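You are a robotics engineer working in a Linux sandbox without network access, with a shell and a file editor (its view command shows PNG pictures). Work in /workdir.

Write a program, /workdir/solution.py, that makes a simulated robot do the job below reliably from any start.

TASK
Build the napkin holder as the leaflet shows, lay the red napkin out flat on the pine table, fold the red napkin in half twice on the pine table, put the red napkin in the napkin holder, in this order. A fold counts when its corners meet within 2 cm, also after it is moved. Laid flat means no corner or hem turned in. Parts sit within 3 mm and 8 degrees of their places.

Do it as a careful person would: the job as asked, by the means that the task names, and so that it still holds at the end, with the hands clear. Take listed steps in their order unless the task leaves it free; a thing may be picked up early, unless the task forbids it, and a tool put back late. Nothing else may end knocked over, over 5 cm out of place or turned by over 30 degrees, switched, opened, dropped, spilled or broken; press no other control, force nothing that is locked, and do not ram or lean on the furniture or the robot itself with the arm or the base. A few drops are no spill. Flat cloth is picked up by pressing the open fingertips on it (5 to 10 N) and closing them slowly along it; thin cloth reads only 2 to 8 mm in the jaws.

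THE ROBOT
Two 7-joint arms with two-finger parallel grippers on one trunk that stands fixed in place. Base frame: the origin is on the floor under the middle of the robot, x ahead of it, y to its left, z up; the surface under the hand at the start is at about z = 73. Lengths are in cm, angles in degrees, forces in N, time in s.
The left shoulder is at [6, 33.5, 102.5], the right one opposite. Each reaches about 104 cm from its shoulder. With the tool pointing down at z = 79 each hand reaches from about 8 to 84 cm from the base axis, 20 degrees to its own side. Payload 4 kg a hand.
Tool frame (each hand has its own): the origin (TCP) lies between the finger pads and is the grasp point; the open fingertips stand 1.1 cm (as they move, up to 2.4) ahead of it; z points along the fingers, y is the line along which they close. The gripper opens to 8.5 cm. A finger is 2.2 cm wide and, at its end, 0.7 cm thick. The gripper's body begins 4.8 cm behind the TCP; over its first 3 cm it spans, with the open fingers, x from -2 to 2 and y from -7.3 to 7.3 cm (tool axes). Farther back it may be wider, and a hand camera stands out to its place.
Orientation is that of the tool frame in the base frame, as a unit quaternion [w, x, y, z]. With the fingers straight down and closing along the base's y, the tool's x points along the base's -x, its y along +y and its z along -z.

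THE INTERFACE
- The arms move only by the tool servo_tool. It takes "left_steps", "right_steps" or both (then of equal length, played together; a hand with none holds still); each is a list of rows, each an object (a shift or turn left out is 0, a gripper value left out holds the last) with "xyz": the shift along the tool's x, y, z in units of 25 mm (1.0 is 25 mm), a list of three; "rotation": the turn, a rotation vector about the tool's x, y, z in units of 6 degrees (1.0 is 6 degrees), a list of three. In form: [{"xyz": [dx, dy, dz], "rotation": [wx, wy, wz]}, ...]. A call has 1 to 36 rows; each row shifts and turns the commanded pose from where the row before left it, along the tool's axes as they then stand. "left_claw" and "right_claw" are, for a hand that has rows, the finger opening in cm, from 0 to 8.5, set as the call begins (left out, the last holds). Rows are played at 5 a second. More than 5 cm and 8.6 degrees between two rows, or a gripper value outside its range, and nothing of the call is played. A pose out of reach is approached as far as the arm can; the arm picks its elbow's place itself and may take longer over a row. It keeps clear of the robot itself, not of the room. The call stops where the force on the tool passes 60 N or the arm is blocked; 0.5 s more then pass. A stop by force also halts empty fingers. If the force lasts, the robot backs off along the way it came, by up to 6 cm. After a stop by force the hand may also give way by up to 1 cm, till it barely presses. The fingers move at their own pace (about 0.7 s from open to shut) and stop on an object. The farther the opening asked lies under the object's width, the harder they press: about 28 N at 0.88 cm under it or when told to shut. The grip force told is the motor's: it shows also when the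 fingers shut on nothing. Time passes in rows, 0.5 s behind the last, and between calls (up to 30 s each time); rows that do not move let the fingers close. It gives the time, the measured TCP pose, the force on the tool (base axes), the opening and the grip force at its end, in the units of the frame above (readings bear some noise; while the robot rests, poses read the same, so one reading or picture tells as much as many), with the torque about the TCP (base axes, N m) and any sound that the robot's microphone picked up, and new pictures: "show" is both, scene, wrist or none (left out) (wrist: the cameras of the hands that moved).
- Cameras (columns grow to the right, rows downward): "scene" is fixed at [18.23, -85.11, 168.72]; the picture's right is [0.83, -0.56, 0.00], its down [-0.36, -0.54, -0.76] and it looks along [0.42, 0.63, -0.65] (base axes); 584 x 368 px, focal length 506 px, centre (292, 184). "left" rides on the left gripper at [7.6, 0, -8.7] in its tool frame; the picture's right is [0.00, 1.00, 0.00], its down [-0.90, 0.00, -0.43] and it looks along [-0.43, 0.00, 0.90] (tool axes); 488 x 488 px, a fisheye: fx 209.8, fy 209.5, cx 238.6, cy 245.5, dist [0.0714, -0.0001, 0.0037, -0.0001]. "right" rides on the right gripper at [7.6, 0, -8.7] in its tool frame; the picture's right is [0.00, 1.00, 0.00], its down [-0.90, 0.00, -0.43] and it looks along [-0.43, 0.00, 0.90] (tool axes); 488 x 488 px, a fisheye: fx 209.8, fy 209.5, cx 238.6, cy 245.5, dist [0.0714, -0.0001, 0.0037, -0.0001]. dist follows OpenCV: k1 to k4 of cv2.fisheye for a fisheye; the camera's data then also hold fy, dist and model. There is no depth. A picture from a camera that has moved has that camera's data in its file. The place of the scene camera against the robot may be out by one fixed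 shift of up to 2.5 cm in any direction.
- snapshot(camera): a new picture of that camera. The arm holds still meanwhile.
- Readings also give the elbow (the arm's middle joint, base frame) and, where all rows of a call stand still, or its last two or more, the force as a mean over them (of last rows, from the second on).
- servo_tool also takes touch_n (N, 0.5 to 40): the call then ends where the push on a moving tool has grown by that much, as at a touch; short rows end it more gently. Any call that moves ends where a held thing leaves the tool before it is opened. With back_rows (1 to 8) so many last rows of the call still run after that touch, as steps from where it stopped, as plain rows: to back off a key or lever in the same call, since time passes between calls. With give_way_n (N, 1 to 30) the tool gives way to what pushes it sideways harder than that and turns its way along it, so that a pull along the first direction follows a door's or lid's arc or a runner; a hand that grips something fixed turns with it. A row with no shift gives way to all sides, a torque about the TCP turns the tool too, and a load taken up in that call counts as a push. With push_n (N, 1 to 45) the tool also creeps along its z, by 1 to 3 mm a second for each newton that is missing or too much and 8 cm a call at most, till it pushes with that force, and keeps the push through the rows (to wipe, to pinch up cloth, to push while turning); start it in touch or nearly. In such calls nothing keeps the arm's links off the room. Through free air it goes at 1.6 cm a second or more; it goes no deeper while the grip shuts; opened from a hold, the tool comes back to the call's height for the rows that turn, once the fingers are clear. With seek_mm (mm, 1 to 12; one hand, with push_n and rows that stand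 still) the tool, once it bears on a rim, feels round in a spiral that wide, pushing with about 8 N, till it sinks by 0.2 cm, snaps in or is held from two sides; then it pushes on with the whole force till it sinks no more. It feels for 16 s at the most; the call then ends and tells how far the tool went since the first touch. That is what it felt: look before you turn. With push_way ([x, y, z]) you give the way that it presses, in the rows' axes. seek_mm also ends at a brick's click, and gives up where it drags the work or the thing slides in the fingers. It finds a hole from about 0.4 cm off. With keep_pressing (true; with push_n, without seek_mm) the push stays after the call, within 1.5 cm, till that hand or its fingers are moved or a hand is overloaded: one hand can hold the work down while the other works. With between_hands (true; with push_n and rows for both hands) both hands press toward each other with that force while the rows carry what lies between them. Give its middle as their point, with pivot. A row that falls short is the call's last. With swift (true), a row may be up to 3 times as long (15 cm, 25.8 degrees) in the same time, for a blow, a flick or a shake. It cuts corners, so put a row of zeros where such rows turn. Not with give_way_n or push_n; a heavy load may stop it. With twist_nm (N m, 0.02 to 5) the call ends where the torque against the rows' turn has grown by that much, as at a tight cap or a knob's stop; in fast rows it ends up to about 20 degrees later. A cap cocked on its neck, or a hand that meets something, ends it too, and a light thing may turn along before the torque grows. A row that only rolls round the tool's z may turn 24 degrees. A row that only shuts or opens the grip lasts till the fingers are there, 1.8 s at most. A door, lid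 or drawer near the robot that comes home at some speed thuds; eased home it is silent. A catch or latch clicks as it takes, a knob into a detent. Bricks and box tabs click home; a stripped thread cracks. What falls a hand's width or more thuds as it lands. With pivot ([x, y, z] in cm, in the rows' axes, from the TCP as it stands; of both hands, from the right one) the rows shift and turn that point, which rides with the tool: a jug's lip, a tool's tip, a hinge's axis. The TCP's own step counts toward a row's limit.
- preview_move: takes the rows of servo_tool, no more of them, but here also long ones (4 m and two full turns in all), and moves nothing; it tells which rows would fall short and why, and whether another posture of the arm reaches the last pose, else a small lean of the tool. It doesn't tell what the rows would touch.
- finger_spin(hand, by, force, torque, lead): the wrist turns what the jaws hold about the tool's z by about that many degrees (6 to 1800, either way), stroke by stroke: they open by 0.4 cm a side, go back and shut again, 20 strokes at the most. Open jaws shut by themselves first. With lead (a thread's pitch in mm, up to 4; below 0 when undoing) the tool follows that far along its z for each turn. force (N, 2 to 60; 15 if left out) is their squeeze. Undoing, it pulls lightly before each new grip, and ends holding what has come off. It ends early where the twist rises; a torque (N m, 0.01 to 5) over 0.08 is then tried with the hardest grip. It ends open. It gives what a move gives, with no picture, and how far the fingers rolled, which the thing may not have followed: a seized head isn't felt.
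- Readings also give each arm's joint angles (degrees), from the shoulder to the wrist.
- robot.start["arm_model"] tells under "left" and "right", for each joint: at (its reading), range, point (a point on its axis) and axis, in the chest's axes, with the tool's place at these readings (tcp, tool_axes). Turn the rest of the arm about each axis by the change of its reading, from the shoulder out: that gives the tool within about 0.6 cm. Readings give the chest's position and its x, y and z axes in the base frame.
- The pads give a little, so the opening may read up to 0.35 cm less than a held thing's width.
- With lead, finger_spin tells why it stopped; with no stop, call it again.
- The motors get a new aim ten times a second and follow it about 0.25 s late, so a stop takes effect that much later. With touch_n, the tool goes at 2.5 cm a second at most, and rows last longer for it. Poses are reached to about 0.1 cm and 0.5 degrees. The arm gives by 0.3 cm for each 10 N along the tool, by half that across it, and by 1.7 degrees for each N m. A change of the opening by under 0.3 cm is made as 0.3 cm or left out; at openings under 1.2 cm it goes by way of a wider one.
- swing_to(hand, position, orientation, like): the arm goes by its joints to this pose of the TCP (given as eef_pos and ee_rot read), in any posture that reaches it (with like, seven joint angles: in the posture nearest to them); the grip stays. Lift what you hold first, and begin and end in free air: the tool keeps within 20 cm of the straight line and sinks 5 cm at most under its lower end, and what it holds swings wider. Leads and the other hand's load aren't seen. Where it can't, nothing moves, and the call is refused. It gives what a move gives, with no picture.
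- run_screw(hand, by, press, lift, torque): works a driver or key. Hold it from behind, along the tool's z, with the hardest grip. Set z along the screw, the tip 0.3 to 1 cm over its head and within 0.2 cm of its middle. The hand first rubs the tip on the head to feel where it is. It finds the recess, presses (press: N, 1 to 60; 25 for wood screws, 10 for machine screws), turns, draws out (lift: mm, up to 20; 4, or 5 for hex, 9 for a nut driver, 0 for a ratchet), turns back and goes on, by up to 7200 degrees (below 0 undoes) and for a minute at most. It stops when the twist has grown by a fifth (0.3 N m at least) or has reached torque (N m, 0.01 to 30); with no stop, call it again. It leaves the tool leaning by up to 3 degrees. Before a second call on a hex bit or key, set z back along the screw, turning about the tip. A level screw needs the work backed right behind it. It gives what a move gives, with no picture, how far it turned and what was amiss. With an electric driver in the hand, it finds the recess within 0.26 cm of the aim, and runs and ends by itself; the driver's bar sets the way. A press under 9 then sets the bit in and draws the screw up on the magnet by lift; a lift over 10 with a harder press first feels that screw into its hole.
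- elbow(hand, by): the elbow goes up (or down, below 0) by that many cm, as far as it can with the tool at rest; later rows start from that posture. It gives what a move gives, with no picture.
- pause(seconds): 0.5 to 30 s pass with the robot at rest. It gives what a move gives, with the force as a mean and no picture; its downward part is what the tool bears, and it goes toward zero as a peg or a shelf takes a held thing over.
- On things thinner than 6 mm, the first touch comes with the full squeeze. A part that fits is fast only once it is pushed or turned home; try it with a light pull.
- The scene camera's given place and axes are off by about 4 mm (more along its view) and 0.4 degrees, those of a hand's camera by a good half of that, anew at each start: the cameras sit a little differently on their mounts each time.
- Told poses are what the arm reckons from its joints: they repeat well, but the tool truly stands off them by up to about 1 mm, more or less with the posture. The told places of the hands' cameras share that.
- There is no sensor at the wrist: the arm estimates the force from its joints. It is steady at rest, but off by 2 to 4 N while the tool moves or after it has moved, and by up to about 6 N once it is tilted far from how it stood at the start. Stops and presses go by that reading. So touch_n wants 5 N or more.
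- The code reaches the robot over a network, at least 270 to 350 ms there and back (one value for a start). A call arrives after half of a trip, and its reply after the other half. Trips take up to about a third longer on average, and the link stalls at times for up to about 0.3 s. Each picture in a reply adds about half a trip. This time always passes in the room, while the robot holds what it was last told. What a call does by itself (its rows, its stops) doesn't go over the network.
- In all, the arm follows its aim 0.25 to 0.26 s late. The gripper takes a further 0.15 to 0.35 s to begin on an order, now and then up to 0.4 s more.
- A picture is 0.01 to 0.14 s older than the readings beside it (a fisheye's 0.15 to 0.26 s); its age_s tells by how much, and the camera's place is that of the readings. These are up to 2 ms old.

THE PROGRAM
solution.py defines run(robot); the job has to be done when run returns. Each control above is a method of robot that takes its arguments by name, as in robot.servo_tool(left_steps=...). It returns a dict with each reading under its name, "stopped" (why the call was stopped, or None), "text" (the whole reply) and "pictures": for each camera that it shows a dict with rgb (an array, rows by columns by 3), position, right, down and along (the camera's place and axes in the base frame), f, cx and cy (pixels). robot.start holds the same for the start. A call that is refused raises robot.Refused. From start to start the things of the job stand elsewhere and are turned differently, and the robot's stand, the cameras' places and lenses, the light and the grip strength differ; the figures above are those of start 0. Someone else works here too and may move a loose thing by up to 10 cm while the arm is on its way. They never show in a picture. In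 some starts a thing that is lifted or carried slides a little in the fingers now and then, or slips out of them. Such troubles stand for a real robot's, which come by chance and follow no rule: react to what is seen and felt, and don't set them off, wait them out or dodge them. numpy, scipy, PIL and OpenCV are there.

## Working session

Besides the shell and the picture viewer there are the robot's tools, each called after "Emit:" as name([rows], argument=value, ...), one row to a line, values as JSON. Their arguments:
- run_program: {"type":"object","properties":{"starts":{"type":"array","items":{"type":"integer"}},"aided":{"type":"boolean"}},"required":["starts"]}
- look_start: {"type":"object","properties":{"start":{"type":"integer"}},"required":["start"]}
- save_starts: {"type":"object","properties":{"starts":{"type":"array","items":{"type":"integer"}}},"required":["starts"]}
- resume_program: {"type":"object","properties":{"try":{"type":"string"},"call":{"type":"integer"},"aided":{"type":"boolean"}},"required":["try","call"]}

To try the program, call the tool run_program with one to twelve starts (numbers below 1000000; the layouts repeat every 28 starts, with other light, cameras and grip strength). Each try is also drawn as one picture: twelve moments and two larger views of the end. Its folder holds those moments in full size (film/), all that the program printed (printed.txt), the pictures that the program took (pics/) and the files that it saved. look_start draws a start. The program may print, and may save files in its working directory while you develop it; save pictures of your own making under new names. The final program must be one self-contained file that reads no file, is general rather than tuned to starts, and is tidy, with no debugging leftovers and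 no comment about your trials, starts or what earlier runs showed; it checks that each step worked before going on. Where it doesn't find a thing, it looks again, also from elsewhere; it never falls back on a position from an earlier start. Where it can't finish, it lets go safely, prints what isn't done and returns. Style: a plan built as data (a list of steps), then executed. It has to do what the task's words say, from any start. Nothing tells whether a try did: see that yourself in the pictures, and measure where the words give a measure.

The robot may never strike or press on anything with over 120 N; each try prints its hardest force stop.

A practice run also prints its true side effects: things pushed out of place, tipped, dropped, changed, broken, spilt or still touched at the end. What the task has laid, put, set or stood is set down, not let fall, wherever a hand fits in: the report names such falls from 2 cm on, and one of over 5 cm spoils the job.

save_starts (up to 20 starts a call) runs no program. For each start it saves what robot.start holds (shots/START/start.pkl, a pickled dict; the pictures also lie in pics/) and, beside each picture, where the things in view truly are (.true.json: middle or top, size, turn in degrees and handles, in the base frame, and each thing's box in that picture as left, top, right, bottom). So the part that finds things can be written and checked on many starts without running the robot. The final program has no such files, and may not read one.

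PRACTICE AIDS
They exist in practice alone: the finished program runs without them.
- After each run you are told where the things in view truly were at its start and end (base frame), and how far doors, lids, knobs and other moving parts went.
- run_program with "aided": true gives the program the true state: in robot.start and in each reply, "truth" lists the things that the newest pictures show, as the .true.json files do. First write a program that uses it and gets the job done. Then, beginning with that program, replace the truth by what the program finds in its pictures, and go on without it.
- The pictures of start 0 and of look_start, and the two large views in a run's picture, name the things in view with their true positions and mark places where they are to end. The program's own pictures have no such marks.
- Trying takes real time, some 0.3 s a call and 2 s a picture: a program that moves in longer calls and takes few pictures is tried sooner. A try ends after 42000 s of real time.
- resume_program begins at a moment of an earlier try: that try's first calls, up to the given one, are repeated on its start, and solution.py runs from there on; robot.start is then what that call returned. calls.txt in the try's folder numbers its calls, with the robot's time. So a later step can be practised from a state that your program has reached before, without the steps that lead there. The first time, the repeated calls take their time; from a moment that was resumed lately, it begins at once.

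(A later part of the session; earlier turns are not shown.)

Emit:
run_program(starts=[1002,1145,1149,1106,1113,1112], aided=true)

```text
start 1002: the program ran to its end; ended at 114 s after 63 calls; force stops 0; side effects: none; picture: runs/077_start1002/film.png
truly, at the start (base frame, cm): napkin holder middle [72.1, -11.5, 75.0], turned -94.0 degrees; long picket fence middle [66.9, -38.8, 76.3], turned 118.0 degrees; long picket fence middle [78.9, -30.6, 76.3], turned -1.0 degrees; long picket fence middle [76.9, -46.9, 73.6], turned 162.0 degrees; turned green tree middle [73.8, -35.1, 77.4], turned -111.0 degrees; turned green tree middle [66.1, -46.8, 76.2], turned 56.0 degrees; turned green tree middle [54.0, -23.2, 76.2], turned 72.0 degrees; turned green tree middle [50.8, -31.0, 76.2], turned -42.0 degrees; red napkin middle [88.5, 22.4, 74.4], its own corners [[91.2, 25.4, 73.0], [95.7, 18.2, 73.4], [91.0, 9.9, 73.3], [78.3, 32.1, 73.2]], 34% lying open; pine table top [67.3, -32.5, 73.0], turned -94.0 degrees; napkin holder top [72.1, -11.5, 75.8], turned -94.0 degrees; brown project board middle [71.4, -19.8, 73.6], turned -94.0 degrees
truly, at the end (base frame, cm): napkin holder middle [72.1, -11.5, 75.0], turned -94.0 degrees; long picket fence middle [66.9, -38.8, 76.3], turned 118.0 degrees; long picket fence middle [70.0, -14.7, 76.4], turned 11.0 degrees; long picket fence middle [76.9, -46.9, 73.6], turned 162.0 degrees; turned green tree middle [73.8, -35.1, 77.4], turned -111.0 degrees; turned green tree middle [66.1, -46.8, 76.2], turned 56.0 degrees; turned green tree middle [54.0, -23.2, 76.2], turned 72.0 degrees; turned green tree middle [50.8, -31.0, 76.2], turned -42.0 degrees; red napkin middle [88.5, 22.4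, 74.4], its own corners [[91.2, 25.4, 73.0], [95.7, 18.2, 73.4], [91.0, 9.9, 73.3], [78.3, 32.1, 73.2]], 34% lying open; pine table top [67.3, -32.5, 73.0], turned -94.0 degrees; napkin holder top [72.1, -11.5, 75.8], turned -94.0 degrees; brown project board middle [71.4, -19.8, 73.6], turned -94.0 degrees; napkin holder leaflet middle [97.8, -21.8, 86.3], turned -94.0 degrees

start 1145: the program ran to its end; ended at 115 s after 63 calls; force stops 0; side effects: none; picture: runs/077_start1145/film.png
truly, at the start (base frame, cm): napkin holder middle [63.3, -0.6, 75.0], turned -87.0 degrees; long picket fence middle [73.6, -23.9, 76.3], turned 28.0 degrees; long picket fence middle [60.3, -22.9, 76.3], turned 100.0 degrees; long picket fence middle [66.5, -23.2, 76.3], turned -87.0 degrees; turned green tree middle [70.1, -38.4, 74.3], turned -170.0 degrees; turned green tree middle [61.2, -36.3, 76.2], turned 165.0 degrees; turned green tree middle [54.5, -19.2, 77.4], turned -30.0 degrees; turned green tree middle [45.9, -25.3, 76.2], turned 12.0 degrees; red napkin middle [67.9, 32.5, 74.5], its own corners [[70.3, 36.4, 73.1], [75.3, 29.3, 73.4], [72.6, 20.1, 73.1], [56.8, 39.3, 73.1]], 34% lying open; pine table top [61.2, -22.0, 73.0], turned -87.0 degrees; napkin holder top [63.3, -0.6, 75.8], turned -87.0 degrees; brown project board middle [63.7, -8.8, 73.6], turned -87.0 degrees
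truly, at the end (base frame, cm): napkin holder middle [63.3, -0.6, 75.0], turned -87.0 degrees; long picket fence middle [59.5, -5.7, 76.4], turned 25.0 degrees; long picket fence middle [60.3, -22.9, 76.3], turned 100.0 degrees; long picket fence middle [66.5, -23.2, 76.3], turned -87.0 degrees; turned green tree middle [70.1, -38.4, 74.3], turned -170.0 degrees; turned green tree middle [61.2, -36.3, 76.2], turned 165.0 degrees; turned green tree middle [54.5, -19.2, 77.4], turned -30.0 degrees; turned green tree middle [45.9, -25.3, 76.2], turned 12.0 degrees; red napkin middle [67.9, 32.5, 74.5], its own corners [[70.3, 36.4, 73.1], [75.3, 29.3, 73.4], [72.6, 20.1, 73.1], [56.8, 39.3, 73.1]], 34% lying open; pine table top [61.2, -22.0, 73.0], turned -87.0 degrees; napkin holder top [63.3, -0.6, 75.8], turned -87.0 degrees; brown project board middle [63.7, -8.8, 73.6], turned -87.0 degrees; napkin holder leaflet middle [91.2, -16.5, 86.3], turned -88.0 degrees

start 1149: the program ran to its end; ended at 117 s after 63 calls; force stops 0; side effects: none; picture: runs/077_start1149/film.png
truly, at the start (base frame, cm): napkin holder middle [67.8, -4.9, 75.0], turned -97.0 degrees; long picket fence middle [77.2, -29.2, 76.3], turned -97.0 degrees; long picket fence middle [69.1, -28.1, 76.3], turned 11.0 degrees; long picket fence middle [62.1, -33.0, 76.3], turned 179.0 degrees; turned green tree middle [57.8, -27.0, 77.4], turned 123.0 degrees; turned green tree middle [58.1, -39.7, 76.2], turned 85.0 degrees; turned green tree middle [45.6, -19.1, 76.2], turned 147.0 degrees; turned green tree middle [50.3, -27.2, 77.4], turned 69.0 degrees; red napkin middle [79.5, 31.6, 74.8], its own corners [[83.2, 34.3, 73.1], [85.4, 26.6, 73.3], [78.5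, 23.2, 73.1], [72.9, 42.2, 73.2]], 28% lying open; pine table top [61.9, -25.7, 73.0], turned -97.0 degrees; napkin holder top [67.8, -4.9, 75.8], turned -97.0 degrees; brown project board middle [66.7, -13.2, 73.6], turned -97.0 degrees
truly, at the end (base frame, cm): napkin holder middle [67.8, -4.9, 75.0], turned -97.0 degrees; long picket fence middle [77.2, -29.2, 76.3], turned -97.0 degrees; long picket fence middle [66.4, -5.4, 76.4], turned 26.0 degrees; long picket fence middle [62.1, -33.0, 76.3], turned 179.0 degrees; turned green tree middle [57.8, -27.0, 77.4], turned 123.0 degrees; turned green tree middle [58.1, -39.7, 76.2], turned 85.0 degrees; turned green tree middle [45.6, -19.1, 76.2], turned 147.0 degrees; turned green tree middle [50.3, -27.2, 77.4], turned 69.0 degrees; red napkin middle [79.5, 31.6, 74.8], its own corners [[83.2, 34.3, 73.1], [85.4, 26.6, 73.3], [78.5, 23.2, 73.1], [72.9, 42.2, 73.2]], 28% lying open; pine table top [61.9, -25.7, 73.0], turned -97.0 degrees; napkin holder top [67.8, -4.9, 75.8], turned -97.0 degrees; brown project board middle [66.7, -13.2, 73.6], turned -97.0 degrees; napkin holder leaflet middle [93.4, -16.7, 86.3], turned -97.0 degrees

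start 1106: the program ran to its end; ended at 119 s after 63 calls; force stops 0; side effects: none; picture: runs/077_start1106/film.png
truly, at the start (base frame, cm): napkin holder middle [65.2, -10.3, 75.0], turned -88.0 degrees; long picket fence middle [78.3, -29.6, 76.3], turned 93.0 degrees; long picket fence middle [73.2, -32.8, 76.3], turned -88.0 degrees; long picket fence middle [68.0, -33.0, 76.3], turned -88.0 degrees; turned green tree middle [62.8, -35.7, 77.4], turned 69.0 degrees; turned green tree middle [68.9, -44.1, 76.2], turned 151.0 degrees; turned green tree middle [54.5, -36.5, 77.4], turned 168.0 degrees; turned green tree middle [48.9, -35.6, 76.2], turned 84.0 degrees; red napkin middle [67.3, 22.0, 74.9], its own corners [[70.7, 26.0, 73.1], [73.5, 18.5, 73.3], [69.5, 11.4, 73.1], [58.7, 30.3, 73.3]], 31% lying open; pine table top [62.8, -31.7, 73.0], turned -88.0 degrees; napkin holder top [65.2, -10.3, 75.8], turned -88.0 degrees; brown project board middle [65.4, -18.6, 73.6], turned -88.0 degrees
truly, at the end (base frame, cm): napkin holder middle [65.2, -10.3, 75.0], turned -88.0 degrees; long picket fence middle [78.3, -29.6, 76.3], turned 93.0 degrees; long picket fence middle [59.9, -12.4, 76.4], turned 70.0 degrees; long picket fence middle [68.0, -33.0, 76.3], turned -88.0 degrees; turned green tree middle [62.8, -35.7, 77.4], turned 69.0 degrees; turned green tree middle [68.9, -44.1, 76.2], turned 151.0 degrees; turned green tree middle [54.5, -36.5, 77.4], turned 168.0 degrees; turned green tree middle [48.9, -35.6, 76.2], turned 84.0 degrees; red napkin middle [67.3, 22.0, 74.9], its own corners [[70.7, 26.0, 73.1], [73.5, 18.5, 73.3], [69.5, 11.4, 73.1], [58.7, 30.3, 73.3]], 31% lying open; pine table top [62.8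, -31.7, 73.0], turned -88.0 degrees; napkin holder top [65.2, -10.3, 75.8], turned -88.0 degrees; brown project board middle [65.4, -18.6, 73.6], turned -88.0 degrees; napkin holder leaflet middle [92.0, -17.2, 86.3], turned -87.0 degrees; carton leaflet middle [64.6, 74.8, 86.3], turned -88.0 degrees

start 1113: the program ran to its end; ended at 116 s after 63 calls; force stops 0; side effects: none; picture: runs/077_start1113/film.png
truly, at the start (base frame, cm): napkin holder middle [67.3, -12.4, 75.0], turned -93.0 degrees; long picket fence middle [78.5, -35.9, 76.3], turned -93.0 degrees; long picket fence middle [60.0, -38.8, 76.3], turned 99.0 degrees; long picket fence middle [68.1, -30.6, 76.3], turned 14.0 degrees; turned green tree middle [60.4, -47.9, 76.2], turned 126.0 degrees; turned green tree middle [73.2, -45.1, 76.2], turned -41.0 degrees; turned green tree middle [51.5, -29.5, 77.4], turned 177.0 degrees; turned green tree middle [45.4, -33.8, 76.2], turned -62.0 degrees; red napkin middle [72.4, 22.1, 74.4], its own corners [[74.2, 25.8, 73.1], [81.4, 22.2, 73.1], [74.0, 11.1, 73.1], [60.3, 29.7, 73.1]], 39% lying open; pine table top [63.0, -33.5, 73.0], turned -93.0 degrees; napkin holder top [67.3, -12.4, 75.8], turned -93.0 degrees; brown project board middle [66.8, -20.7, 73.6], turned -93.0 degrees
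truly, at the end (base frame, cm): napkin holder middle [67.3, -12.4, 75.0], turned -93.0 degrees; long picket fence middle [78.5, -35.9, 76.3], turned -93.0 degrees; long picket fence middle [60.0, -38.8, 76.3], turned 99.0 degrees; long picket fence middle [58.5, -14.6, 76.4], turned 59.0 degrees; turned green tree middle [60.4, -47.9, 76.2], turned 126.0 degrees; turned green tree middle [73.2, -45.1, 76.2], turned -41.0 degrees; turned green tree middle [51.5, -29.5, 77.4], turned 177.0 degrees; turned green tree middle [45.4, -33.8, 76.2], turned -62.0 degrees; red napkin middle [72.4, 22.1, 74.4], its own corners [[74.2, 25.8, 73.1], [81.4, 22.2, 73.1], [74.0, 11.1, 73.1], [60.3, 29.7, 73.1]], 39% lying open; pine table top [63.0, -33.5, 73.0], turned -93.0 degrees; napkin holder top [67.3, -12.4, 75.8], turned -93.0 degrees; brown project board middle [66.8, -20.7, 73.6], turned -93.0 degrees; napkin holder leaflet middle [93.5, -27.8, 86.3], turned -93.0 degrees; carton leaflet middle [74.4, 72.4, 86.3], turned -93.0 degrees

start 1112: the program ran to its end; ended at 122 s after 63 calls; force stops 0; side effects: none; picture: runs/077_start1112/film.png
truly, at the start (base frame, cm): napkin holder middle [70.7, -9.8, 75.0], turned -85.0 degrees; long picket fence middle [86.6, -38.8, 76.3], turned 105.0 degrees; long picket fence middle [67.6, -37.8, 76.3], turned -160.0 degrees; long picket fence middle [76.3, -38.6, 76.3], turned 77.0 degrees; turned green tree middle [71.8, -29.2, 77.4], turned 150.0 degrees; turned green tree middle [70.4, -46.4, 76.2], turned 39.0 degrees; turned green tree middle [58.2, -28.2, 77.4], turned -66.0 degrees; turned green tree middle [55.6, -37.8, 76.2], turned 157.0 degrees; red napkin middle [76.3, 32.7,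 74.6], its own corners [[79.4, 35.7, 73.1], [82.3, 28.3, 73.9], [74.1, 24.1, 73.1], [70.3, 44.3, 73.1]], 32% lying open; pine table top [69.5, -31.3, 73.0], turned -85.0 degrees; napkin holder top [70.7, -9.8, 75.8], turned -85.0 degrees; brown project board middle [71.5, -18.1, 73.6], turned -85.0 degrees
truly, at the end (base frame, cm): napkin holder middle [70.7, -9.8, 75.0], turned -85.0 degrees; long picket fence middle [86.6, -38.8, 76.3], turned 105.0 degrees; long picket fence middle [64.7, -12.1, 76.4], turned -128.0 degrees; long picket fence middle [76.3, -38.6, 76.3], turned 77.0 degrees; turned green tree middle [71.8, -29.2, 77.4], turned 150.0 degrees; turned green tree middle [70.4, -46.4, 76.2], turned 39.0 degrees; turned green tree middle [58.2, -28.2, 77.4], turned -66.0 degrees; turned green tree middle [55.6, -37.8, 76.2], turned 157.0 degrees; red napkin middle [76.3, 32.7, 74.6], its own corners [[79.4, 35.7, 73.1], [82.3, 28.3, 73.9], [74.1, 24.1, 73.1], [70.3, 44.3, 73.1]], 32% lying open; pine table top [69.5, -31.3, 73.0], turned -85.0 degrees; napkin holder top [70.7, -9.8, 75.8], turned -85.0 degrees; brown project board middle [71.5, -18.1, 73.6], turned -85.0 degrees; napkin holder leaflet middle [97.8, -15.7, 86.3], turned -85.0 degrees; carton leaflet middle [65.6, 75.1, 86.3], turned -85.0 degrees
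```

```bash
cd /workdir && cp solution.py dev/sol_glare.py && cp dev/final_v2.py solution.py && wc -l solution.py src/*.py && diff -r src dev/src_v2 && ls runs | tail -8
```

```text
  2176 solution.py
   152 src/a_base.py
   166 src/b_rig.py
   142 src/c_view.py
   107 src/d_holder.py
   219 src/e_parts.py
    94 src/f_grips.py
   486 src/g_build.py
   241 src/h_napkin.py
   346 src/i_cloth.py
   199 src/j_fold.py
    52 src/k_plan.py
  4380 total
076_start1150
076_start1151
077_start1002
077_start1106
077_start1112
077_start1113
077_start1145
077_start1149
```

```bash
cd /workdir && cat src/c_view.py
```

```text
# ---------------------------------------------------------------- pictures

def disc(radius):
    return cv2.getStructuringElement(cv2.MORPH_ELLIPSE, (2 * radius + 1,) * 2)


def told_pose(picture):
    left, _, right = np.linalg.svd(np.column_stack([picture[key] for key in ("right", "down", "along")]))
    return np.asarray(picture["position"], float), left @ right


class View:
    """A hand camera's picture. `mount` corrects the camera's told place (cm) and axes (degrees)."""

    def __init__(self, picture, tool, opening, mount):
        self.picture, self.tool, self.opening = picture, tool, opening
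        self.rgb = np.asarray(picture["rgb"], np.float32)
        self.focal = np.array([picture["f"], picture["fy"]])
        self.centre = np.array([picture["cx"], picture["cy"]])
        self.distortion = np.asarray(picture["dist"], float)
        self.set_mount(mount)

    @cached_property
    def shade(self):
        return np.log(self.rgb.mean(-1) + 20)

    @cached_property
    def clear(self):
        """1 where the picture shows the room, 0 where it shows the gripper or the lens's dark rim."""
        p, R = self.tool
        pixels = np.stack(np.indices(self.rgb.shape[:2])[::-1], -1)[::2, ::2]
        origin, rays = (self.origin - p) @ R, self.rays(pixels) @ R
        clear = np.linalg.norm(pixels - self.centre, axis=-1) < 1.15 * self.focal[0]
        for x in (1.4, 0.0, -1.1):
            crossings = origin + rays * ((x - origin[0]) / np.minimum(rays[..., :1], -1e-3))
            clear &= gripper_gaps(crossings, gripper_boxes(self.opening)) > 0.3
        return cv2.resize(clear.astype(np.float32), self.rgb.shape[1::-1])

    @cached_property
    def logs(self):
        return np.log(cv2.GaussianBlur(self.rgb, (0, 0), 0.7) + 8).transpose(2, 0, 1)

    @cached_property
    def redness(self):
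        """About 1 on the red cloth, about 0 on wood and on white."""
        red, green, blue = np.log(self.rgb + 8).transpose(2, 0, 1)
        return cv2.GaussianBlur(red - 2 * green + blue, (0, 0), 0.6)

    @cached_property
    def any_green(self):
        red, green, blue = self.logs
        tint = green - 0.75 * red - 0.25 * blue - 0.1 * np.maximum(green - 4.4, -0.7)
        return np.clip((tint - 0.04) / 0.14, 0, 1) * (self.clear > 0.5)

    @cached_property
    def green(self):
        """How green each pixel is, leaving out patches too large to be trees."""
        count, labels, boxes, middles = cv2.connectedComponentsWithStats(np.uint8(self.any_green > 0.3))
        scale = np.linalg.norm(self.on_level(middles, TABLE_Z + 3) - self.origin, axis=1) / self.focal[0]
        cloth = (boxes[:, cv2.CC_STAT_AREA] * scale ** 2 > 45) & (np.arange(count) > 0)
        return self.any_green * (1 - cv2.dilate(np.uint8(cloth[labels]), disc(4)))

    @cached_property
    def true_red(self):
        """The red channel's logarithm, with overexposed wood made as red as the rest of the wood."""
        red, green, blue = self.logs
        seen, yellow = self.clear > 0.5, np.clip((green - blue - 0.04) / 0.05, 0, 1)
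        tops = (np.clip((c - max(np.percentile(c[seen], 99.5), 5.4) + 0.055) / 0.03, 0, 1) for c in (red, green))
        full_red, full_green = (cv2.dilate(np.float32(top), disc(1)) * yellow for top in tops)
        wood = seen & (full_red == 0) & (red > 4.6) & (red - blue > 0.2)
        green = green + full_green * np.maximum(blue + np.median(np.r_[(green - blue)[wood], 0.28]) - green, 0)
        return red + full_red * np.maximum(green + np.median(np.r_[(red - green)[wood], 0.2]) - red, 0)

    @cached_property
    def white(self):
        """How far each pixel stands out, in blue against red, from the wood and the board round it."""
        red, blue, seen = self.true_red, self.logs[2], self.clear > 0.5
        tint = np.float32(blue - red + 0.15 * np.minimum(red, np.percentile(red[seen], 40)))
        usable = (cv2.dilate(self.any_green, disc(1)) < 0.6) & seen
        smooth = cv2.GaussianBlur(tint, (0, 0), 1.5)
        crest = cv2.dilate(np.where(usable, smooth, np.float32(-9)), disc(7))
        ground = np.where(usable, cv2.erode(crest, disc(7)), np.float32(9))
        ground = cv2.dilate(cv2.erode(ground, disc(30)), disc(30))
        # A narrow strip of the board is told from white by the wider board and the whiter fence near it.
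        board = ndimage.maximum_filter(np.where(usable & (ground < 9), ground, -9), 111)
        whitest = ndimage.maximum_filter(np.where(cv2.erode(np.uint8(usable), disc(4)), smooth, -9), 45)
        ground = np.maximum(ground, np.minimum(board, whitest - 0.31))
        return np.clip((tint - ground - 0.03) / np.clip(crest - ground - 0.05, 0.13, 0.18), 0, 1) * usable

    def set_mount(self, mount):
        self.mount = mount
        origin, axes = told_pose(self.picture)
        self.origin, self.axes = origin + axes @ mount[:3], axes @ rotation(mount[3:])

    def project(self, points):
        local = (np.asarray(points, float) - self.origin) @ self.axes
        radius = np.maximum(np.hypot(local[..., 0], local[..., 1]), 1e-9)
        angle = np.arctan2(radius, local[..., 2])
        bent = angle * np.polyval(np.r_[self.distortion[::-1], 1.0], angle * angle)
        return local[..., :2] * (bent / radius)[..., None] * self.focal + self.centre

    def rays(self, pixels):
        flat = (np.asarray(pixels, float) - self.centre) / self.focal
        bent = np.maximum(np.hypot(flat[..., 0], flat[..., 1]), 1e-9)
        angle = bent
        for _ in range(8):
            angle = bent / np.polyval(np.r_[self.distortion[::-1], 1.0], angle * angle)
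        local = np.concatenate([flat * (np.sin(angle) / bent)[..., None], np.cos(angle)[..., None]], -1)
        return local @ self.axes.T

    def on_level(self, pixels, z):
        rays = self.rays(pixels)
        return self.origin + rays * ((z - self.origin[2]) / np.minimum(rays[..., 2], -1e-3))[..., None]

    def sample(self, image, points):
        """The image's values where these points are seen."""
        pixels = self.project(points).astype(np.float32)
        flat = pixels.reshape(-1, 2)
        padded = np.resize(flat, (-(-len(flat) // 1024), 1024, 2))
        values = cv2.remap(image, padded, None, cv2.INTER_LINEAR)
        return values.reshape(-1, *image.shape[2:])[:len(flat)].reshape(pixels.shape[:-1] + image.shape[2:])


class Grid:
    """Square cells on a level plane; rows run along x, columns along y."""

    def __init__(self, middle, half_size, cell):
        self.cell = cell
        self.corner = np.asarray(middle, float)[:2] - half_size
        self.shape = (int(2 * half_size / cell) + 1,) * 2

    def points(self, z):
        xy = self.xy(np.stack(np.indices(self.shape), -1))
        return np.concatenate([xy, np.full(self.shape + (1,), z)], -1)

    def xy(self, cells):
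        return self.corner + np.asarray(cells, float) * self.cell

    def cells(self, xy):
        return (np.asarray(xy, float)[..., :2] - self.corner) / self.cell
```

```bash
cd /workdir && cat src/g_build.py
```

```text
# ---------------------------------------------------------------- building the holder

LEAFLET_FOOT = 16.3
TABLE_FRONT = -40.5
CARRY_FOOT = 83.0
PLAIN_MATCH = 0.62


def sheet(frame, xs, ys, height):
    """Points, a centimetre apart, on a surface given in a holder's axes."""
    x, y = (values.ravel() for values in np.meshgrid(np.arange(xs[0], xs[1] + 1), np.arange(ys[0], ys[1] + 1)))
    return np.c_[x, y, height(x) + 0 * x] @ turn(UP, frame.yaw).T + at(frame.middle, 0)


class Builder:
    """Finds the base and the loose parts with the right hand's camera and sets the parts in their sockets."""
    hand = "right"

    def __init__(self, rig):
        self.rig = rig
        self.holder = self.frame = self.lost_at = None
        self.loose, self.filled, self.mistaken, self.missed, self.last_grips = [], [], [], [], {}
        self.asides = itertools.cycle(((0, 0, 0), (-3, 2, -2), (-1, -3, 1)))

    def goal(self, socket, holder=None):
        shape, holder = FENCE if socket in SLOTS else TREE, holder or self.holder
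        yaw = holder.yaw + (90 if socket == "back" else 0)
        return Part(shape, holder.socket(socket) - SOCKET_DEPTH * UP, turn(UP, yaw))

    def seated(self, holder=None):
        return [self.goal(socket, holder) for socket in self.filled]

    def others(self, part=None):
        return [other for other in self.loose if other is not part] + self.seated()

    def on_holder(self, part, margin=0.0):
        return np.abs(self.holder.local(part.middle)).max() < HOLDER_HALF + margin

    def supports(self, part):
        """The levels on which a part may rest where it is."""
        if any(norm((part.foot - self.holder.socket(name))[:2]) < 1.2 for name in (*SLOTS, *HOLES)):
            return HOLDER_TOP - SOCKET_DEPTH, HOLDER_TOP
        return SUPPORTS[2:] if self.on_holder(part, 0.5) else SUPPORTS[:2]

    # ---- looking

    def refit(self, views, holder, held=(), **options):
        """The base's refined place and how well it fits, leaving out what parts hide of it."""
        parts = [*self.loose, *self.seated(holder), *held]
        return fit_holder([hide(view, parts) if parts else view for view in views], holder, self.filled, **options)

    def find_holder(self, hand=hand):
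        """Finds the base; the first time with each hand, opposite views of it also correct that camera's mount."""
        calibrate, side = not self.rig.mounts[hand].any(), 1 if hand == "left" else -1
        for spot in ((63, 12 * side - 4), (63, -8 * side - 4), (50, 26 * side - 4), (75, -10), (45, -5)):
            first = self.rig.look_down(hand, at(spot, 107))
            holder, share = self.refit([first], search_holder(first, spot, 26, self.filled))
            if share < 0.35:
                continue
            out = bearing(hand, holder.middle)
            stands = ((0, 5, 90), (-2, -4, -90)) if calibrate else ((-10, 4, 0),)
            views = [self.rig.look_down(hand, holder.point(x, y * side, 100), out + yaw * side) for x, y, yaw in stands]
            holder, share = self.refit([first, *views], holder, calibrate=calibrate)
            dbg('find holder', round(share, 2), np.round(first.mount, 2), np.round(holder.middle, 2))
            if share > 0.45:
                self.rig.mounts[hand] = first.mount
                self.holder, self.frame = holder, self.frame or holder
                return
        raise Trouble("the holder's base isn't to be seen")

    def aim(self, socket, grip, spin):
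        """Looks past the held part at its socket. Refines the base's place and gives the grip as seen, or None."""
        goal = self.goal(socket).spun(spin)
        p, R = grip.tool(goal)
        way = [(self.rig.place(self.hand) + 1.2 * UP, R)]
        way += [(p - 3.2 * toward(split_attitude(R)[0]) + 2 * UP, R)] if goal.shape is TREE else []
        self.rig.follow({self.hand: way}, step=1.2)
        view = self.rig.view(self.hand)
        held = grip.part(goal.shape, *view.tool)
        holder, share = self.refit([view], self.holder, [held], judged=[socket] if goal.shape is TREE else EDGE_NAMES)
        dbg('holder', np.round(np.r_[holder.middle - self.holder.middle, holder.yaw - self.holder.yaw], 2), round(share, 2))
        if share < 0.45:
            return None
        if goal.shape is TREE:
            seen = fit_part([view], held, (), [np.r_[held.axes[:, 0], 0, 0, 0]], (4.0, 2.0, 1.0))
            held = seen if seen.match > 0.3 and norm(seen.foot - held.foot) < 0.7 else held
        self.holder = holder
        return Grip.of(held, *view.tool, grip.width)

    def table_only(self, view):
        pixels = np.stack(np.indices(view.clear.shape)[::-1], -1)
        spots = self.frame.local(view.on_level(pixels, TABLE_Z))
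        view.clear[(spots[..., 0] > LEAFLET_FOOT) & (np.abs(spots[..., 1] + 9) < 24) | (spots[..., 0] < TABLE_FRONT)] = 0
        return view

    def survey(self, shape):
        """Looks for all loose parts, from other and other places till one of this shape is plainly among them."""
        grid = Grid(self.frame.point(-10, -18), 40, 0.4)
        spots = self.frame.local(grid.points(0))
        allowed = (spots[..., 0] > TABLE_FRONT) & (spots[..., 0] < LEAFLET_FOOT + 1)
        rounds = [((6, -20), (-4, -34), (-16, -16)), ((-12, -6), (4, 4), (-18, 10)),
                  ((-26, -22), (-26, -42), (-8, -50)), ((8, -34), (8, -48), (-6, -26))]
        if self.lost_at is not None:
            rounds.insert(0, self.frame.local(self.lost_at) + ((2, -8), (-12, -4), (-3, 8)))
        self.lost_at, best, aside = None, (-np.inf, []), next(self.asides)
        for places in rounds:
            views = [self.rig.look_down(self.hand, self.frame.point(*place, 102) + aside, claw=WIDE) for place in places]
            self.loose = []
            holder, share = self.refit(views, search_holder(views[0], self.holder.middle, 12, self.filled))
            self.holder = holder if share > 0.5 else self.holder
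            views = [self.table_only(view) for view in views]
            for kind, sockets in ((TREE, HOLES), (FENCE, SLOTS)):
                wanted = len(set(sockets) - set(self.filled))
                parts = find_parts(views, kind, grid, allowed, self.others()) if wanted else []
                for part in parts:
                    part.match -= 0.1 * sum(norm(part.middle - spot) < 2 for spot in self.mistaken)
                self.loose += sorted(parts, key=lambda part: -part.match)[:wanted]
            dbg('survey', *[cmp(part, SPY.truth) for part in self.loose] if SPY.truth else [round(part.match, 2) for part in self.loose])
            match = max((part.match for part in self.loose if part.shape is shape), default=0.0)
            best = max(best, (match, self.loose), key=lambda found: found[0])
            if match > PLAIN_MATCH:
                break
        self.loose = best[1]
        if not any(part.shape is shape for part in self.loose):
            raise Trouble(f"no loose {shape.name} is to be seen")

    def two_views(self, p, R):
        """Pictures from beside and from behind a tool pose, where the hand then stays."""
        behind = p - 8 * R[:, 2] - 2 * R[:, 0]
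        behind[2] = max(behind[2], 85.5)
        beside = min((behind + 9 * side * R[:, 1] for side in (-1, 1)), key=lambda q: stretch(self.hand, q, R))
        views = []
        for spot in (at(beside, behind[2]), behind):
            self.rig.travel(self.hand, spot, R, height=86.0, claw=WIDE)
            views.append(self.table_only(self.rig.view(self.hand)))
        return views

    def recognise(self, views, expected):
        """The part as these pictures show it, or None. A poor match counts where it bears out a plain earlier one."""
        part = settle(views, expected, self.others(), self.supports(expected))
        dbg('close', cmp(part, SPY.truth) if SPY.truth else part.match)
        if part.match < PLAIN_MATCH and expected.match > 0.72:
            same = fit_part(views, expected, self.others(), LEVEL_WAYS, (2.0, 1.0))
            if same.match > max(0.35, part.match - 0.06) and norm(same.foot - expected.foot) < 0.7:
                dbg('same', cmp(same, SPY.truth) if SPY.truth else same.match)
                return same
        return like(part, expected) if part.match > part.shape.least + 0.07 else None

    def stands_in(self, views, socket):
        """Whether the pictures show a part upright in the socket."""
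        goal = self.goal(socket)
        others = [other for other in self.others() if norm(other.foot - goal.foot) > 1]
        level = fit_part(views, goal, others, LEVEL_WAYS, (2.0, 1.0))
        free = fit_part(views, level, others, blurs=(2.0, 1.0))
        dbg('stands', socket, np.round(level.foot - goal.foot, 2), round(level.match, 2), round(free.tilt), round(free.match, 2))
        least_match, most_tilt = (0.3, 20) if goal.shape is FENCE else (0.6, 9)
        tipped = free.tilt > most_tilt and free.match > level.match + goal.shape.doubt
        return norm(level.foot - goal.foot) < 0.7 and level.match > least_match and not tipped

    # ---- choosing how to hold a part

    def obstacles(self, part=None):
        """Points on the other parts, the base, the board under it and the leaflet behind it."""
        return np.concatenate([other.points(other.shape.corners) for other in self.others(part)] + [
            sheet(self.holder, (-13, 13), (-13, 13), lambda x: HOLDER_TOP),
            sheet(self.frame, (-15, 15), (-31, 14), lambda x: SUPPORTS[1]),
            sheet(self.frame, (17, 35), (-31, 13), lambda x: TABLE_Z + 1.37 * (x - LEAFLET_FOOT))])

    def best_pick(self, part, grip, opening, obstacles, spins=(0,), most_tilt=0, hand=hand):
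        """The easiest of the ways to have the hand on a part with this grip, or None if none is in reach."""
        obstacles = obstacles[np.linalg.norm(obstacles - part.middle, axis=1) < 25]
        picks = []
        for spin in spins:
            for tilt in sorted(range(-most_tilt, most_tilt + 1), key=abs):
                pick = Pick(part, grip, opening, spin, tilt)
                p, R = pick.tool(part)
                if reachable(hand, p + 2 * UP, R):
                    room = min(gripper_gaps((obstacles - p - lift * UP) @ R, gripper_boxes(opening)).min(initial=9)
                               for lift in (0, 1.5, 3))
                    roll = abs(wrap(split_attitude(R)[0] - bearing(hand, p)))
                    missed = sum(norm((p - place)[:2]) < 1.2 for place in self.missed)
                    pick.cost = abs(tilt) / 2 + roll / 90 + 30 * max(0.15 - room, 0) - min(room, 1.5) + missed
                    picks.append(pick)
                    break
        return cheapest(picks)

    def plan_fit(self, parts, socket):
        """How to take one of these upright parts, and how the hand then stands at the socket."""
        goal, plans = self.goal(socket), []
        spins, may_tilt = ((0, 180), 1) if goal.shape is FENCE else (range(0, 360, 15), 0)
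        for lean in (0, 10, 20, 30, 40):
            grip = upright_grip(goal.shape, lean)
            end = self.best_pick(goal, grip, grip.width + 1.2, self.obstacles(), spins, 12 * may_tilt)
            for part, more in itertools.product(parts if end else (), (2.4, 1.4)):
                pick = self.best_pick(part, grip, grip.width + more, self.obstacles(part), spins, 24 * may_tilt)
                if pick:
                    plans.append((pick.cost + 2 * end.cost + (lean / 20) ** 2 / 2 - more / 2, pick, end))
        if not plans:
            raise Trouble(f"no {goal.shape.name} can be brought to the {socket} socket")
        return min(plans, key=lambda plan: plan[0])[1:]

    # ---- handling

    def take(self, pick):
        """Looks closely, grips the part and lifts it. Gives the grip, or None if the part isn't in the hand."""
        rig, hand, expected = self.rig, self.hand, pick.part
        views = self.two_views(*pick.tool(expected))
        self.loose.remove(expected)
        part = self.recognise(views, expected)
        if part is None:
            self.mistaken.append(expected.middle)
            self.loose = []
            return None
        if norm(part.middle - expected.middle) > 1.5 or norm(rotation_vector(part.axes @ expected.axes.T)) > 20:
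            self.loose.append(part)
            return None
        p, R = pick.tool(part)
        rig.move(hand, drawn_in(hand, p + 3.6 * UP, R), R, claw=pick.opening, step=1.5)
        flat = part.shape is FENCE and part.tilt > 45
        rig.follow({hand: [(p + 2 * UP, R), (p, R)]}, step=0.6, touch_n=8)
        p = self.feel_ground(p, R, pick) if flat else p
        if norm(rig.place(hand) - p) < 0.4:
            rig.stay([hand], 5, claw=(pick.grip.width - 1.2) * flat)
        if pick.grip.holds(rig.opening(hand)):
            here, now = rig.pose(hand)
            grip = Grip(pick.grip.point + (here - p) @ now * (1, 0, 1) @ pick.grip.axes.T, pick.grip.axes,
                        rig.opening(hand))
            rig.follow({hand: [(here + 2 * UP, now), (drawn_in(hand, here + 6 * UP, now), now)]}, step=2)
            if grip.holds(rig.opening(hand)):
                self.missed = []
                return grip
        self.missed.append(p)
        self.lose(hand, pick.opening)
        return None

    def feel_ground(self, p, R, pick):
        """Feels for the surface beside a flat part, and goes to where the fingers shut just clear of it."""
        rig, hand = self.rig, self.hand
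        if rig.place(hand)[2] < p[2] + 0.3:
            rig.move(hand, p + 0.3 * UP, R)
            rig.move(hand, p - 1.9 * UP, R, step=0.25, touch_n=7)
        p = at(p, min(rig.place(hand)[2] + fingertip(pick.grip.width) - fingertip(pick.opening) + 0.05, p[2] + 1.3))
        rig.move(hand, p, R)
        return p

    def lose(self, hand, opening):
        """Opens a hand that has lost its part, and has the parts looked for from there."""
        self.loose, self.lost_at = [], self.rig.place(hand)
        self.let_go(hand, opening)

    def let_go(self, hand, opening):
        self.rig.stay([hand], 4, claw=min(opening, WIDE))
        p, R = self.rig.pose(hand)
        clear = p - 2.5 * R[:, 2] + UP
        self.rig.follow({hand: [(drawn_in(hand, clear, R), R), (drawn_in(hand, clear + 4 * UP, R), R)]}, step=2)

    def bring_down(self, hand, grip, p, R, high=True):
        """Carries the held part to a pose till it bears on something; tells whether it is still held."""
        if high:
            self.rig.travel(hand, p + 4.5 * UP, R, height=p[2] + CARRY_FOOT - HOLDER_TOP)
        else:
            self.rig.travel(hand, p + 1.5 * UP, R, height=p[2] + 1.5)
        if grip.holds(self.rig.opening(hand)):
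            self.rig.follow({hand: [(p + 0.9 * UP, R), (p + 0.45 * UP, R), (p + 0.1 * UP, R)]}, step=0.6, touch_n=8)
        return grip.holds(self.rig.opening(hand))

    def level(self, grip, socket, spin, high):
        """Undoes any slide in the fingers: on the base beside its socket, a fence is pressed flat, a tree gripped anew."""
        rig, hand, goal = self.rig, self.hand, self.goal(socket)
        inward = unit(self.holder.point(0, 0, goal.foot[2]) - goal.foot) * (6.0 if goal.shape is FENCE else 3.6)
        p, R = grip.tool(goal.spun(spin).moved(inward + SOCKET_DEPTH * UP))
        if not self.bring_down(hand, grip, p, R, high):
            return None
        if goal.shape is TREE:
            rig.stay([hand], 3, claw=grip.width + 1.2)
            rig.move(hand, p, R, step=0.4)
            rig.stay([hand], 4, claw=0)
            return grip if grip.holds(rig.opening(hand)) else None
        rig.stay([hand], 4, push_n=12, push_way=downward(R))
        rise = rig.place(hand)[2] - p[2]
        dbg('level rise', round(rise, 2))
        if not grip.holds(rig.opening(hand)):
            return None
        return Grip(grip.point + UP * np.clip(rise, -0.6, 1.2), grip.axes, grip.width)

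    def insert(self, grip, socket, end):
        """Sets the held part into its socket and lets go; tells whether it went all the way down."""
        rig, hand, high = self.rig, self.hand, True
        for offset in (0.0, 0.0, -0.3, 0.3):
            width, grip = grip.width, self.level(grip, socket, end.spin, high)
            if grip is None:
                self.lose(hand, width + 1.2)
                return False
            seen = self.aim(socket, grip, end.spin)
            if high := seen is None:
                self.find_holder()
                continue
            goal = self.goal(socket).spun(end.spin)
            goal = goal.moved(offset * goal.axes[:, 0])
            way = min((edge_first(goal, seen, side, abs(end.tilt)) for side in (-1, 1)),
                      key=lambda way: stretch(hand, *way[0]))
            # Where the arm is too short to right the part, the part draws the base nearer.
            drawn = drawn_in(hand, *way[-1]) - way[-1][0]
            way = [(drawn_in(hand, p, R), R) for p, R in way]
            rig.follow({hand: [(way[0][0] + 0.7 * UP, way[0][1]), way[0]]}, step=1.5)
            stopped = rig.follow({hand: way[1:]}, step=0.4, swivel=4, touch_n=15)
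            if not stopped:
                rig.stay([hand], 3, push_n=8, push_way=downward(way[-1][1]))
            dbg('inserted', 'drawn', round(norm(drawn), 1), np.round(rig.place(hand) - way[-1][0], 2), stopped)
            home = not stopped and abs(rig.place(hand)[2] - way[-1][0][2]) < 0.25
            self.holder = Holder(self.holder.middle + drawn[:2] * home, self.holder.yaw)
            if home or not grip.holds(rig.opening(hand)):
                (self.let_go if home else self.lose)(hand, width + 1.2)
                return home
            rig.shift(hand, 1.5 * UP, step=0.5)
        self.set_down(hand, grip, end.part.shape)
        return False

    def set_down(self, hand, grip, shape, poses=None):
        """Puts the held part on the base's free middle, upright unless other poses are given."""
        spots = [self.holder.point(x, y) for x, y in ((0, 0), (-4, 4), (-4, -4), (-8, 0))]
        poses = poses or [Part(shape, spot, np.eye(3)) for spot in spots]
        spins = range(0, 360, 15) if poses[0].tilt < 45 else (0,)
        pick = cheapest(self.best_pick(pose, grip, grip.width + 1.5, self.obstacles(), spins, hand=hand) for pose in poses)
        if pick is None:
            raise Trouble(f"there is no place in reach to set the {shape.name} down")
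        p, R = pick.tool(pick.part)
        if self.bring_down(hand, grip, p, R):
            self.rig.stay([hand], 4, push_n=8, push_way=downward(R))
            self.loose.append(replace(pick.part.spun(pick.spin), match=1.0))
            self.let_go(hand, grip.width + 2.5)
        else:
            self.lose(hand, grip.width + 2.5)

    def draw_nearer(self, part):
        """Sets the shut fingertips on a lying part that can't be gripped where it is, and draws it toward the arm."""
        rig, hand, out, self.missed = self.rig, self.hand, bearing(self.hand, part.middle), []
        spot = part.points((0, 0, 1.8)) if part.shape is FENCE else part.points((0, 0, 2.2)) + 2.2 * toward(out)
        poses = [(touching(spot, R, 0.0, spot[2]), R) for R in (attitude(out, lean, out) for lean in range(0, 50, 5))]
        poses = [(p, R) for p, R in poses if reachable(hand, p + 2 * UP, R)]
        if not poses:
            raise Trouble(f"a lying {part.shape.name} is out of reach")
        p, R = poses[0]
        pressing = {"push_n": 5.0, "push_way": downward(R)} if part.shape is FENCE else {}
        rig.travel(hand, p + 4 * UP, R, claw=0.0)
        rig.move(hand, p, R, step=0.4, touch_n=6)
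        rig.shift(hand, -7 * toward(out), step=0.5, **pressing or {"touch_n": 8})
        self.lose(hand, 0.0)

    def stand_tree(self, part):
        """Takes a lying tree from its tip's side and stands it up, or first lays it so that this can be done."""
        def pick_of(tree, lean, facing=0):
            return self.best_pick(tree, lying_tree_grip(tree, lean, facing), 5.6, self.obstacles(part))

        pick = cheapest(pick_of(part, lean) for lean in (0, -20, -35) if part.tilt + lean < 72)
        directly = pick is not None and pick.cost < 3
        if not directly:
            pick = cheapest(pick_of(part, lean, facing) for lean in (-15, 0, 15, 30) for facing in (0, 180))
        if pick is None or len(self.missed) > 2:
            self.draw_nearer(part)
            return
        dbg('stand tree', directly, pick.cost)
        grip = self.take(pick)
        if grip is not None:
            laid = [resting(TREE, 104, yaw, self.holder.point(-5, 0), HOLDER_TOP) for yaw in range(0, 360, 15)]
            laid = [like(tree, part.moved(0, UP * heading(tree.axes[:, 2]) - UP * heading(part.axes[:, 2])))
                    for tree in laid if (again := pick_of(tree, -35)) and again.cost < 1]
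            self.set_down(self.hand, grip, TREE, None if directly else laid)

    def stand_fence(self, part):
        """Lifts a lying fence by its edges and hands it to the other hand, which stands it up."""
        rig, giver, taker = self.rig, self.hand, OTHER[self.hand]
        picks = []
        for end, facing, lean, opening in itertools.product((1, -1), (1, -1), (0, 10, -10, 20, -20), (6.0, 5.2)):
            pick = self.best_pick(part, lying_fence_grip(part, end, facing, lean), opening, self.obstacles(part))
            if pick and self.meeting(pick.grip):
                pick.cost += abs(lean) / 10 + self.meeting(pick.grip)[0] - opening / 2
                picks.append(pick)
        if not picks or len(self.missed) > 2:
            self.draw_nearer(part)
            return
        grip = self.take(cheapest(picks))
        if grip is None:
            return
        _, fence, second = self.meeting(grip) or self.meeting(cheapest(picks).grip)
        p, R = second.tool(fence)
        rig.travel(giver, *grip.tool(fence), height=90)
        fence = grip.part(FENCE, *rig.pose(giver))
        p, R = second.tool(fence)
        rig.travel(taker, p - 8 * R[:, 2], R, height=96, claw=3.0)
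        stopped = rig.move(taker, p, R, step=0.6, touch_n=8)
        if not stopped and grip.holds(rig.opening(giver)):
            rig.stay([taker], 5, claw=0)
        if second.holds(rig.opening(taker)):
            rig.stay([giver], 4, claw=6.5)
            here, now = rig.pose(giver)
            rig.follow({giver: [(here - 8 * now[:, 2], now), PARK[giver]]})
            self.set_down(taker, second, FENCE)
            rig.park(taker)
            return
        self.let_go(taker, 3.0)
        rig.park(taker)
        self.set_down(giver, grip, FENCE, [resting(FENCE, tilt, yaw, self.holder.middle, HOLDER_TOP)
                                           for tilt in (97 * np.sign(-grip.axes[1, 2]),) for yaw in range(0, 360, 15)])

    def meeting(self, grip):
        """The cost and the fence's pose at which the hands can best meet on it, and the second hand's grip."""
        first = upright_grip(FENCE, 30, along=-1.6)
        spin = turn(UP, 0 if grip.point[0] > 0 else 180)
        second = Grip(spin @ first.point, spin @ first.axes, first.width)
        meetings = []
        for yaw, roll in itertools.product(range(0, 360, 20), (-75, -60, -45, 45, 60, 75)):
            fence = Part(FENCE, self.holder.point(-6, 0, 88) * (1, 0.5, 1), turn(UP, yaw) @ turn((1, 0, 0), roll))
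            tools = {self.hand: grip.tool(fence), OTHER[self.hand]: second.tool(fence)}
            apart = wrist_of(*tools["left"])[1] - wrist_of(*tools["right"])[1]
            if apart > 20 and all(reachable(hand, p, R, 68) and R[2, 2] < -0.2 and R[2, 0] > -0.4
                                  for hand, (p, R) in tools.items()):
                rolls = [abs(wrap(split_attitude(R)[0] - bearing(hand, p))) for hand, (p, R) in tools.items()]
                meetings.append((max(rolls) / 60 - apart / 20, fence, second))
        return min(meetings, key=lambda meeting: meeting[0], default=None)

    def fill(self, socket):
        """Sets a part in the socket, looking for the parts anew whenever something goes amiss."""
        shape = self.goal(socket).shape
        for _ in range(12):
            if socket in self.filled:
                break
            self.rig.unwind(self.hand, 50)
            if not any(part.shape is shape for part in self.loose):
                self.survey(shape)
            parts = [part for part in self.loose if part.shape is shape]
            parts = [part for part in parts if part.match > PLAIN_MATCH] or parts
            nearest = sorted(filter(self.on_holder, parts), key=lambda part: norm(part.middle - self.goal(socket).middle))
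            parts = nearest[:1] or parts
            upright = [part for part in parts if part.tilt < 45]
            if not upright:
                (self.stand_fence if shape is FENCE else self.stand_tree)(parts[0])
                continue
            pick, end = self.plan_fit(upright, socket)
            dbg(socket, 'lean', round(norm(split_attitude(pick.grip.axes)[1])), round(pick.opening, 1), pick.spin, pick.tilt, end.spin, end.tilt)
            grip = self.take(pick)
            if grip is None:
                continue
            if self.insert(grip, socket, end):
                self.last_grips[socket] = grip, end.spin
                self.inspect(socket)
        return socket in self.filled

    def inspect(self, socket, again=True):
        """Looks closely at a socket and notes whether its part stands in it."""
        grip, spin = self.last_grips[socket]
        views = self.two_views(*grip.tool(self.goal(socket).spun(spin)))
        self.filled = [other for other in self.filled if other != socket]
        holder, share = self.refit(views, self.holder, [self.goal(socket)])
        dbg('inspect', round(share, 2))
        if share < 0.3 and again:
            self.find_holder()
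            return self.inspect(socket, again=False)
        self.holder = holder
        if self.stands_in(views, socket):
            self.filled, self.mistaken = self.filled + [socket], []
        else:
            self.loose, self.lost_at = [], self.holder.socket(socket)

    def begin(self):
        """Finds the bare base with either hand's camera."""
        for hand in HANDS:
            self.rig.park(OTHER[hand])
            self.find_holder(hand)
        return True

    def is_complete(self):
        """Looks whether all parts still stand in their sockets."""
        self.rig.park(OTHER[self.hand])
        self.find_holder()
        views = [self.rig.look_down(self.hand, self.holder.point(-6, y, 96), claw=WIDE) for y in (5, -5)]
        for socket in [socket for socket in self.filled if not self.stands_in(views, socket)]:
            self.inspect(socket)
        self.rig.park(self.hand)
        return len(self.filled) == len(SLOTS) + len(HOLES)


def cheapest(picks):
    return min(filter(None, picks), key=lambda pick: pick.cost, default=None)
```

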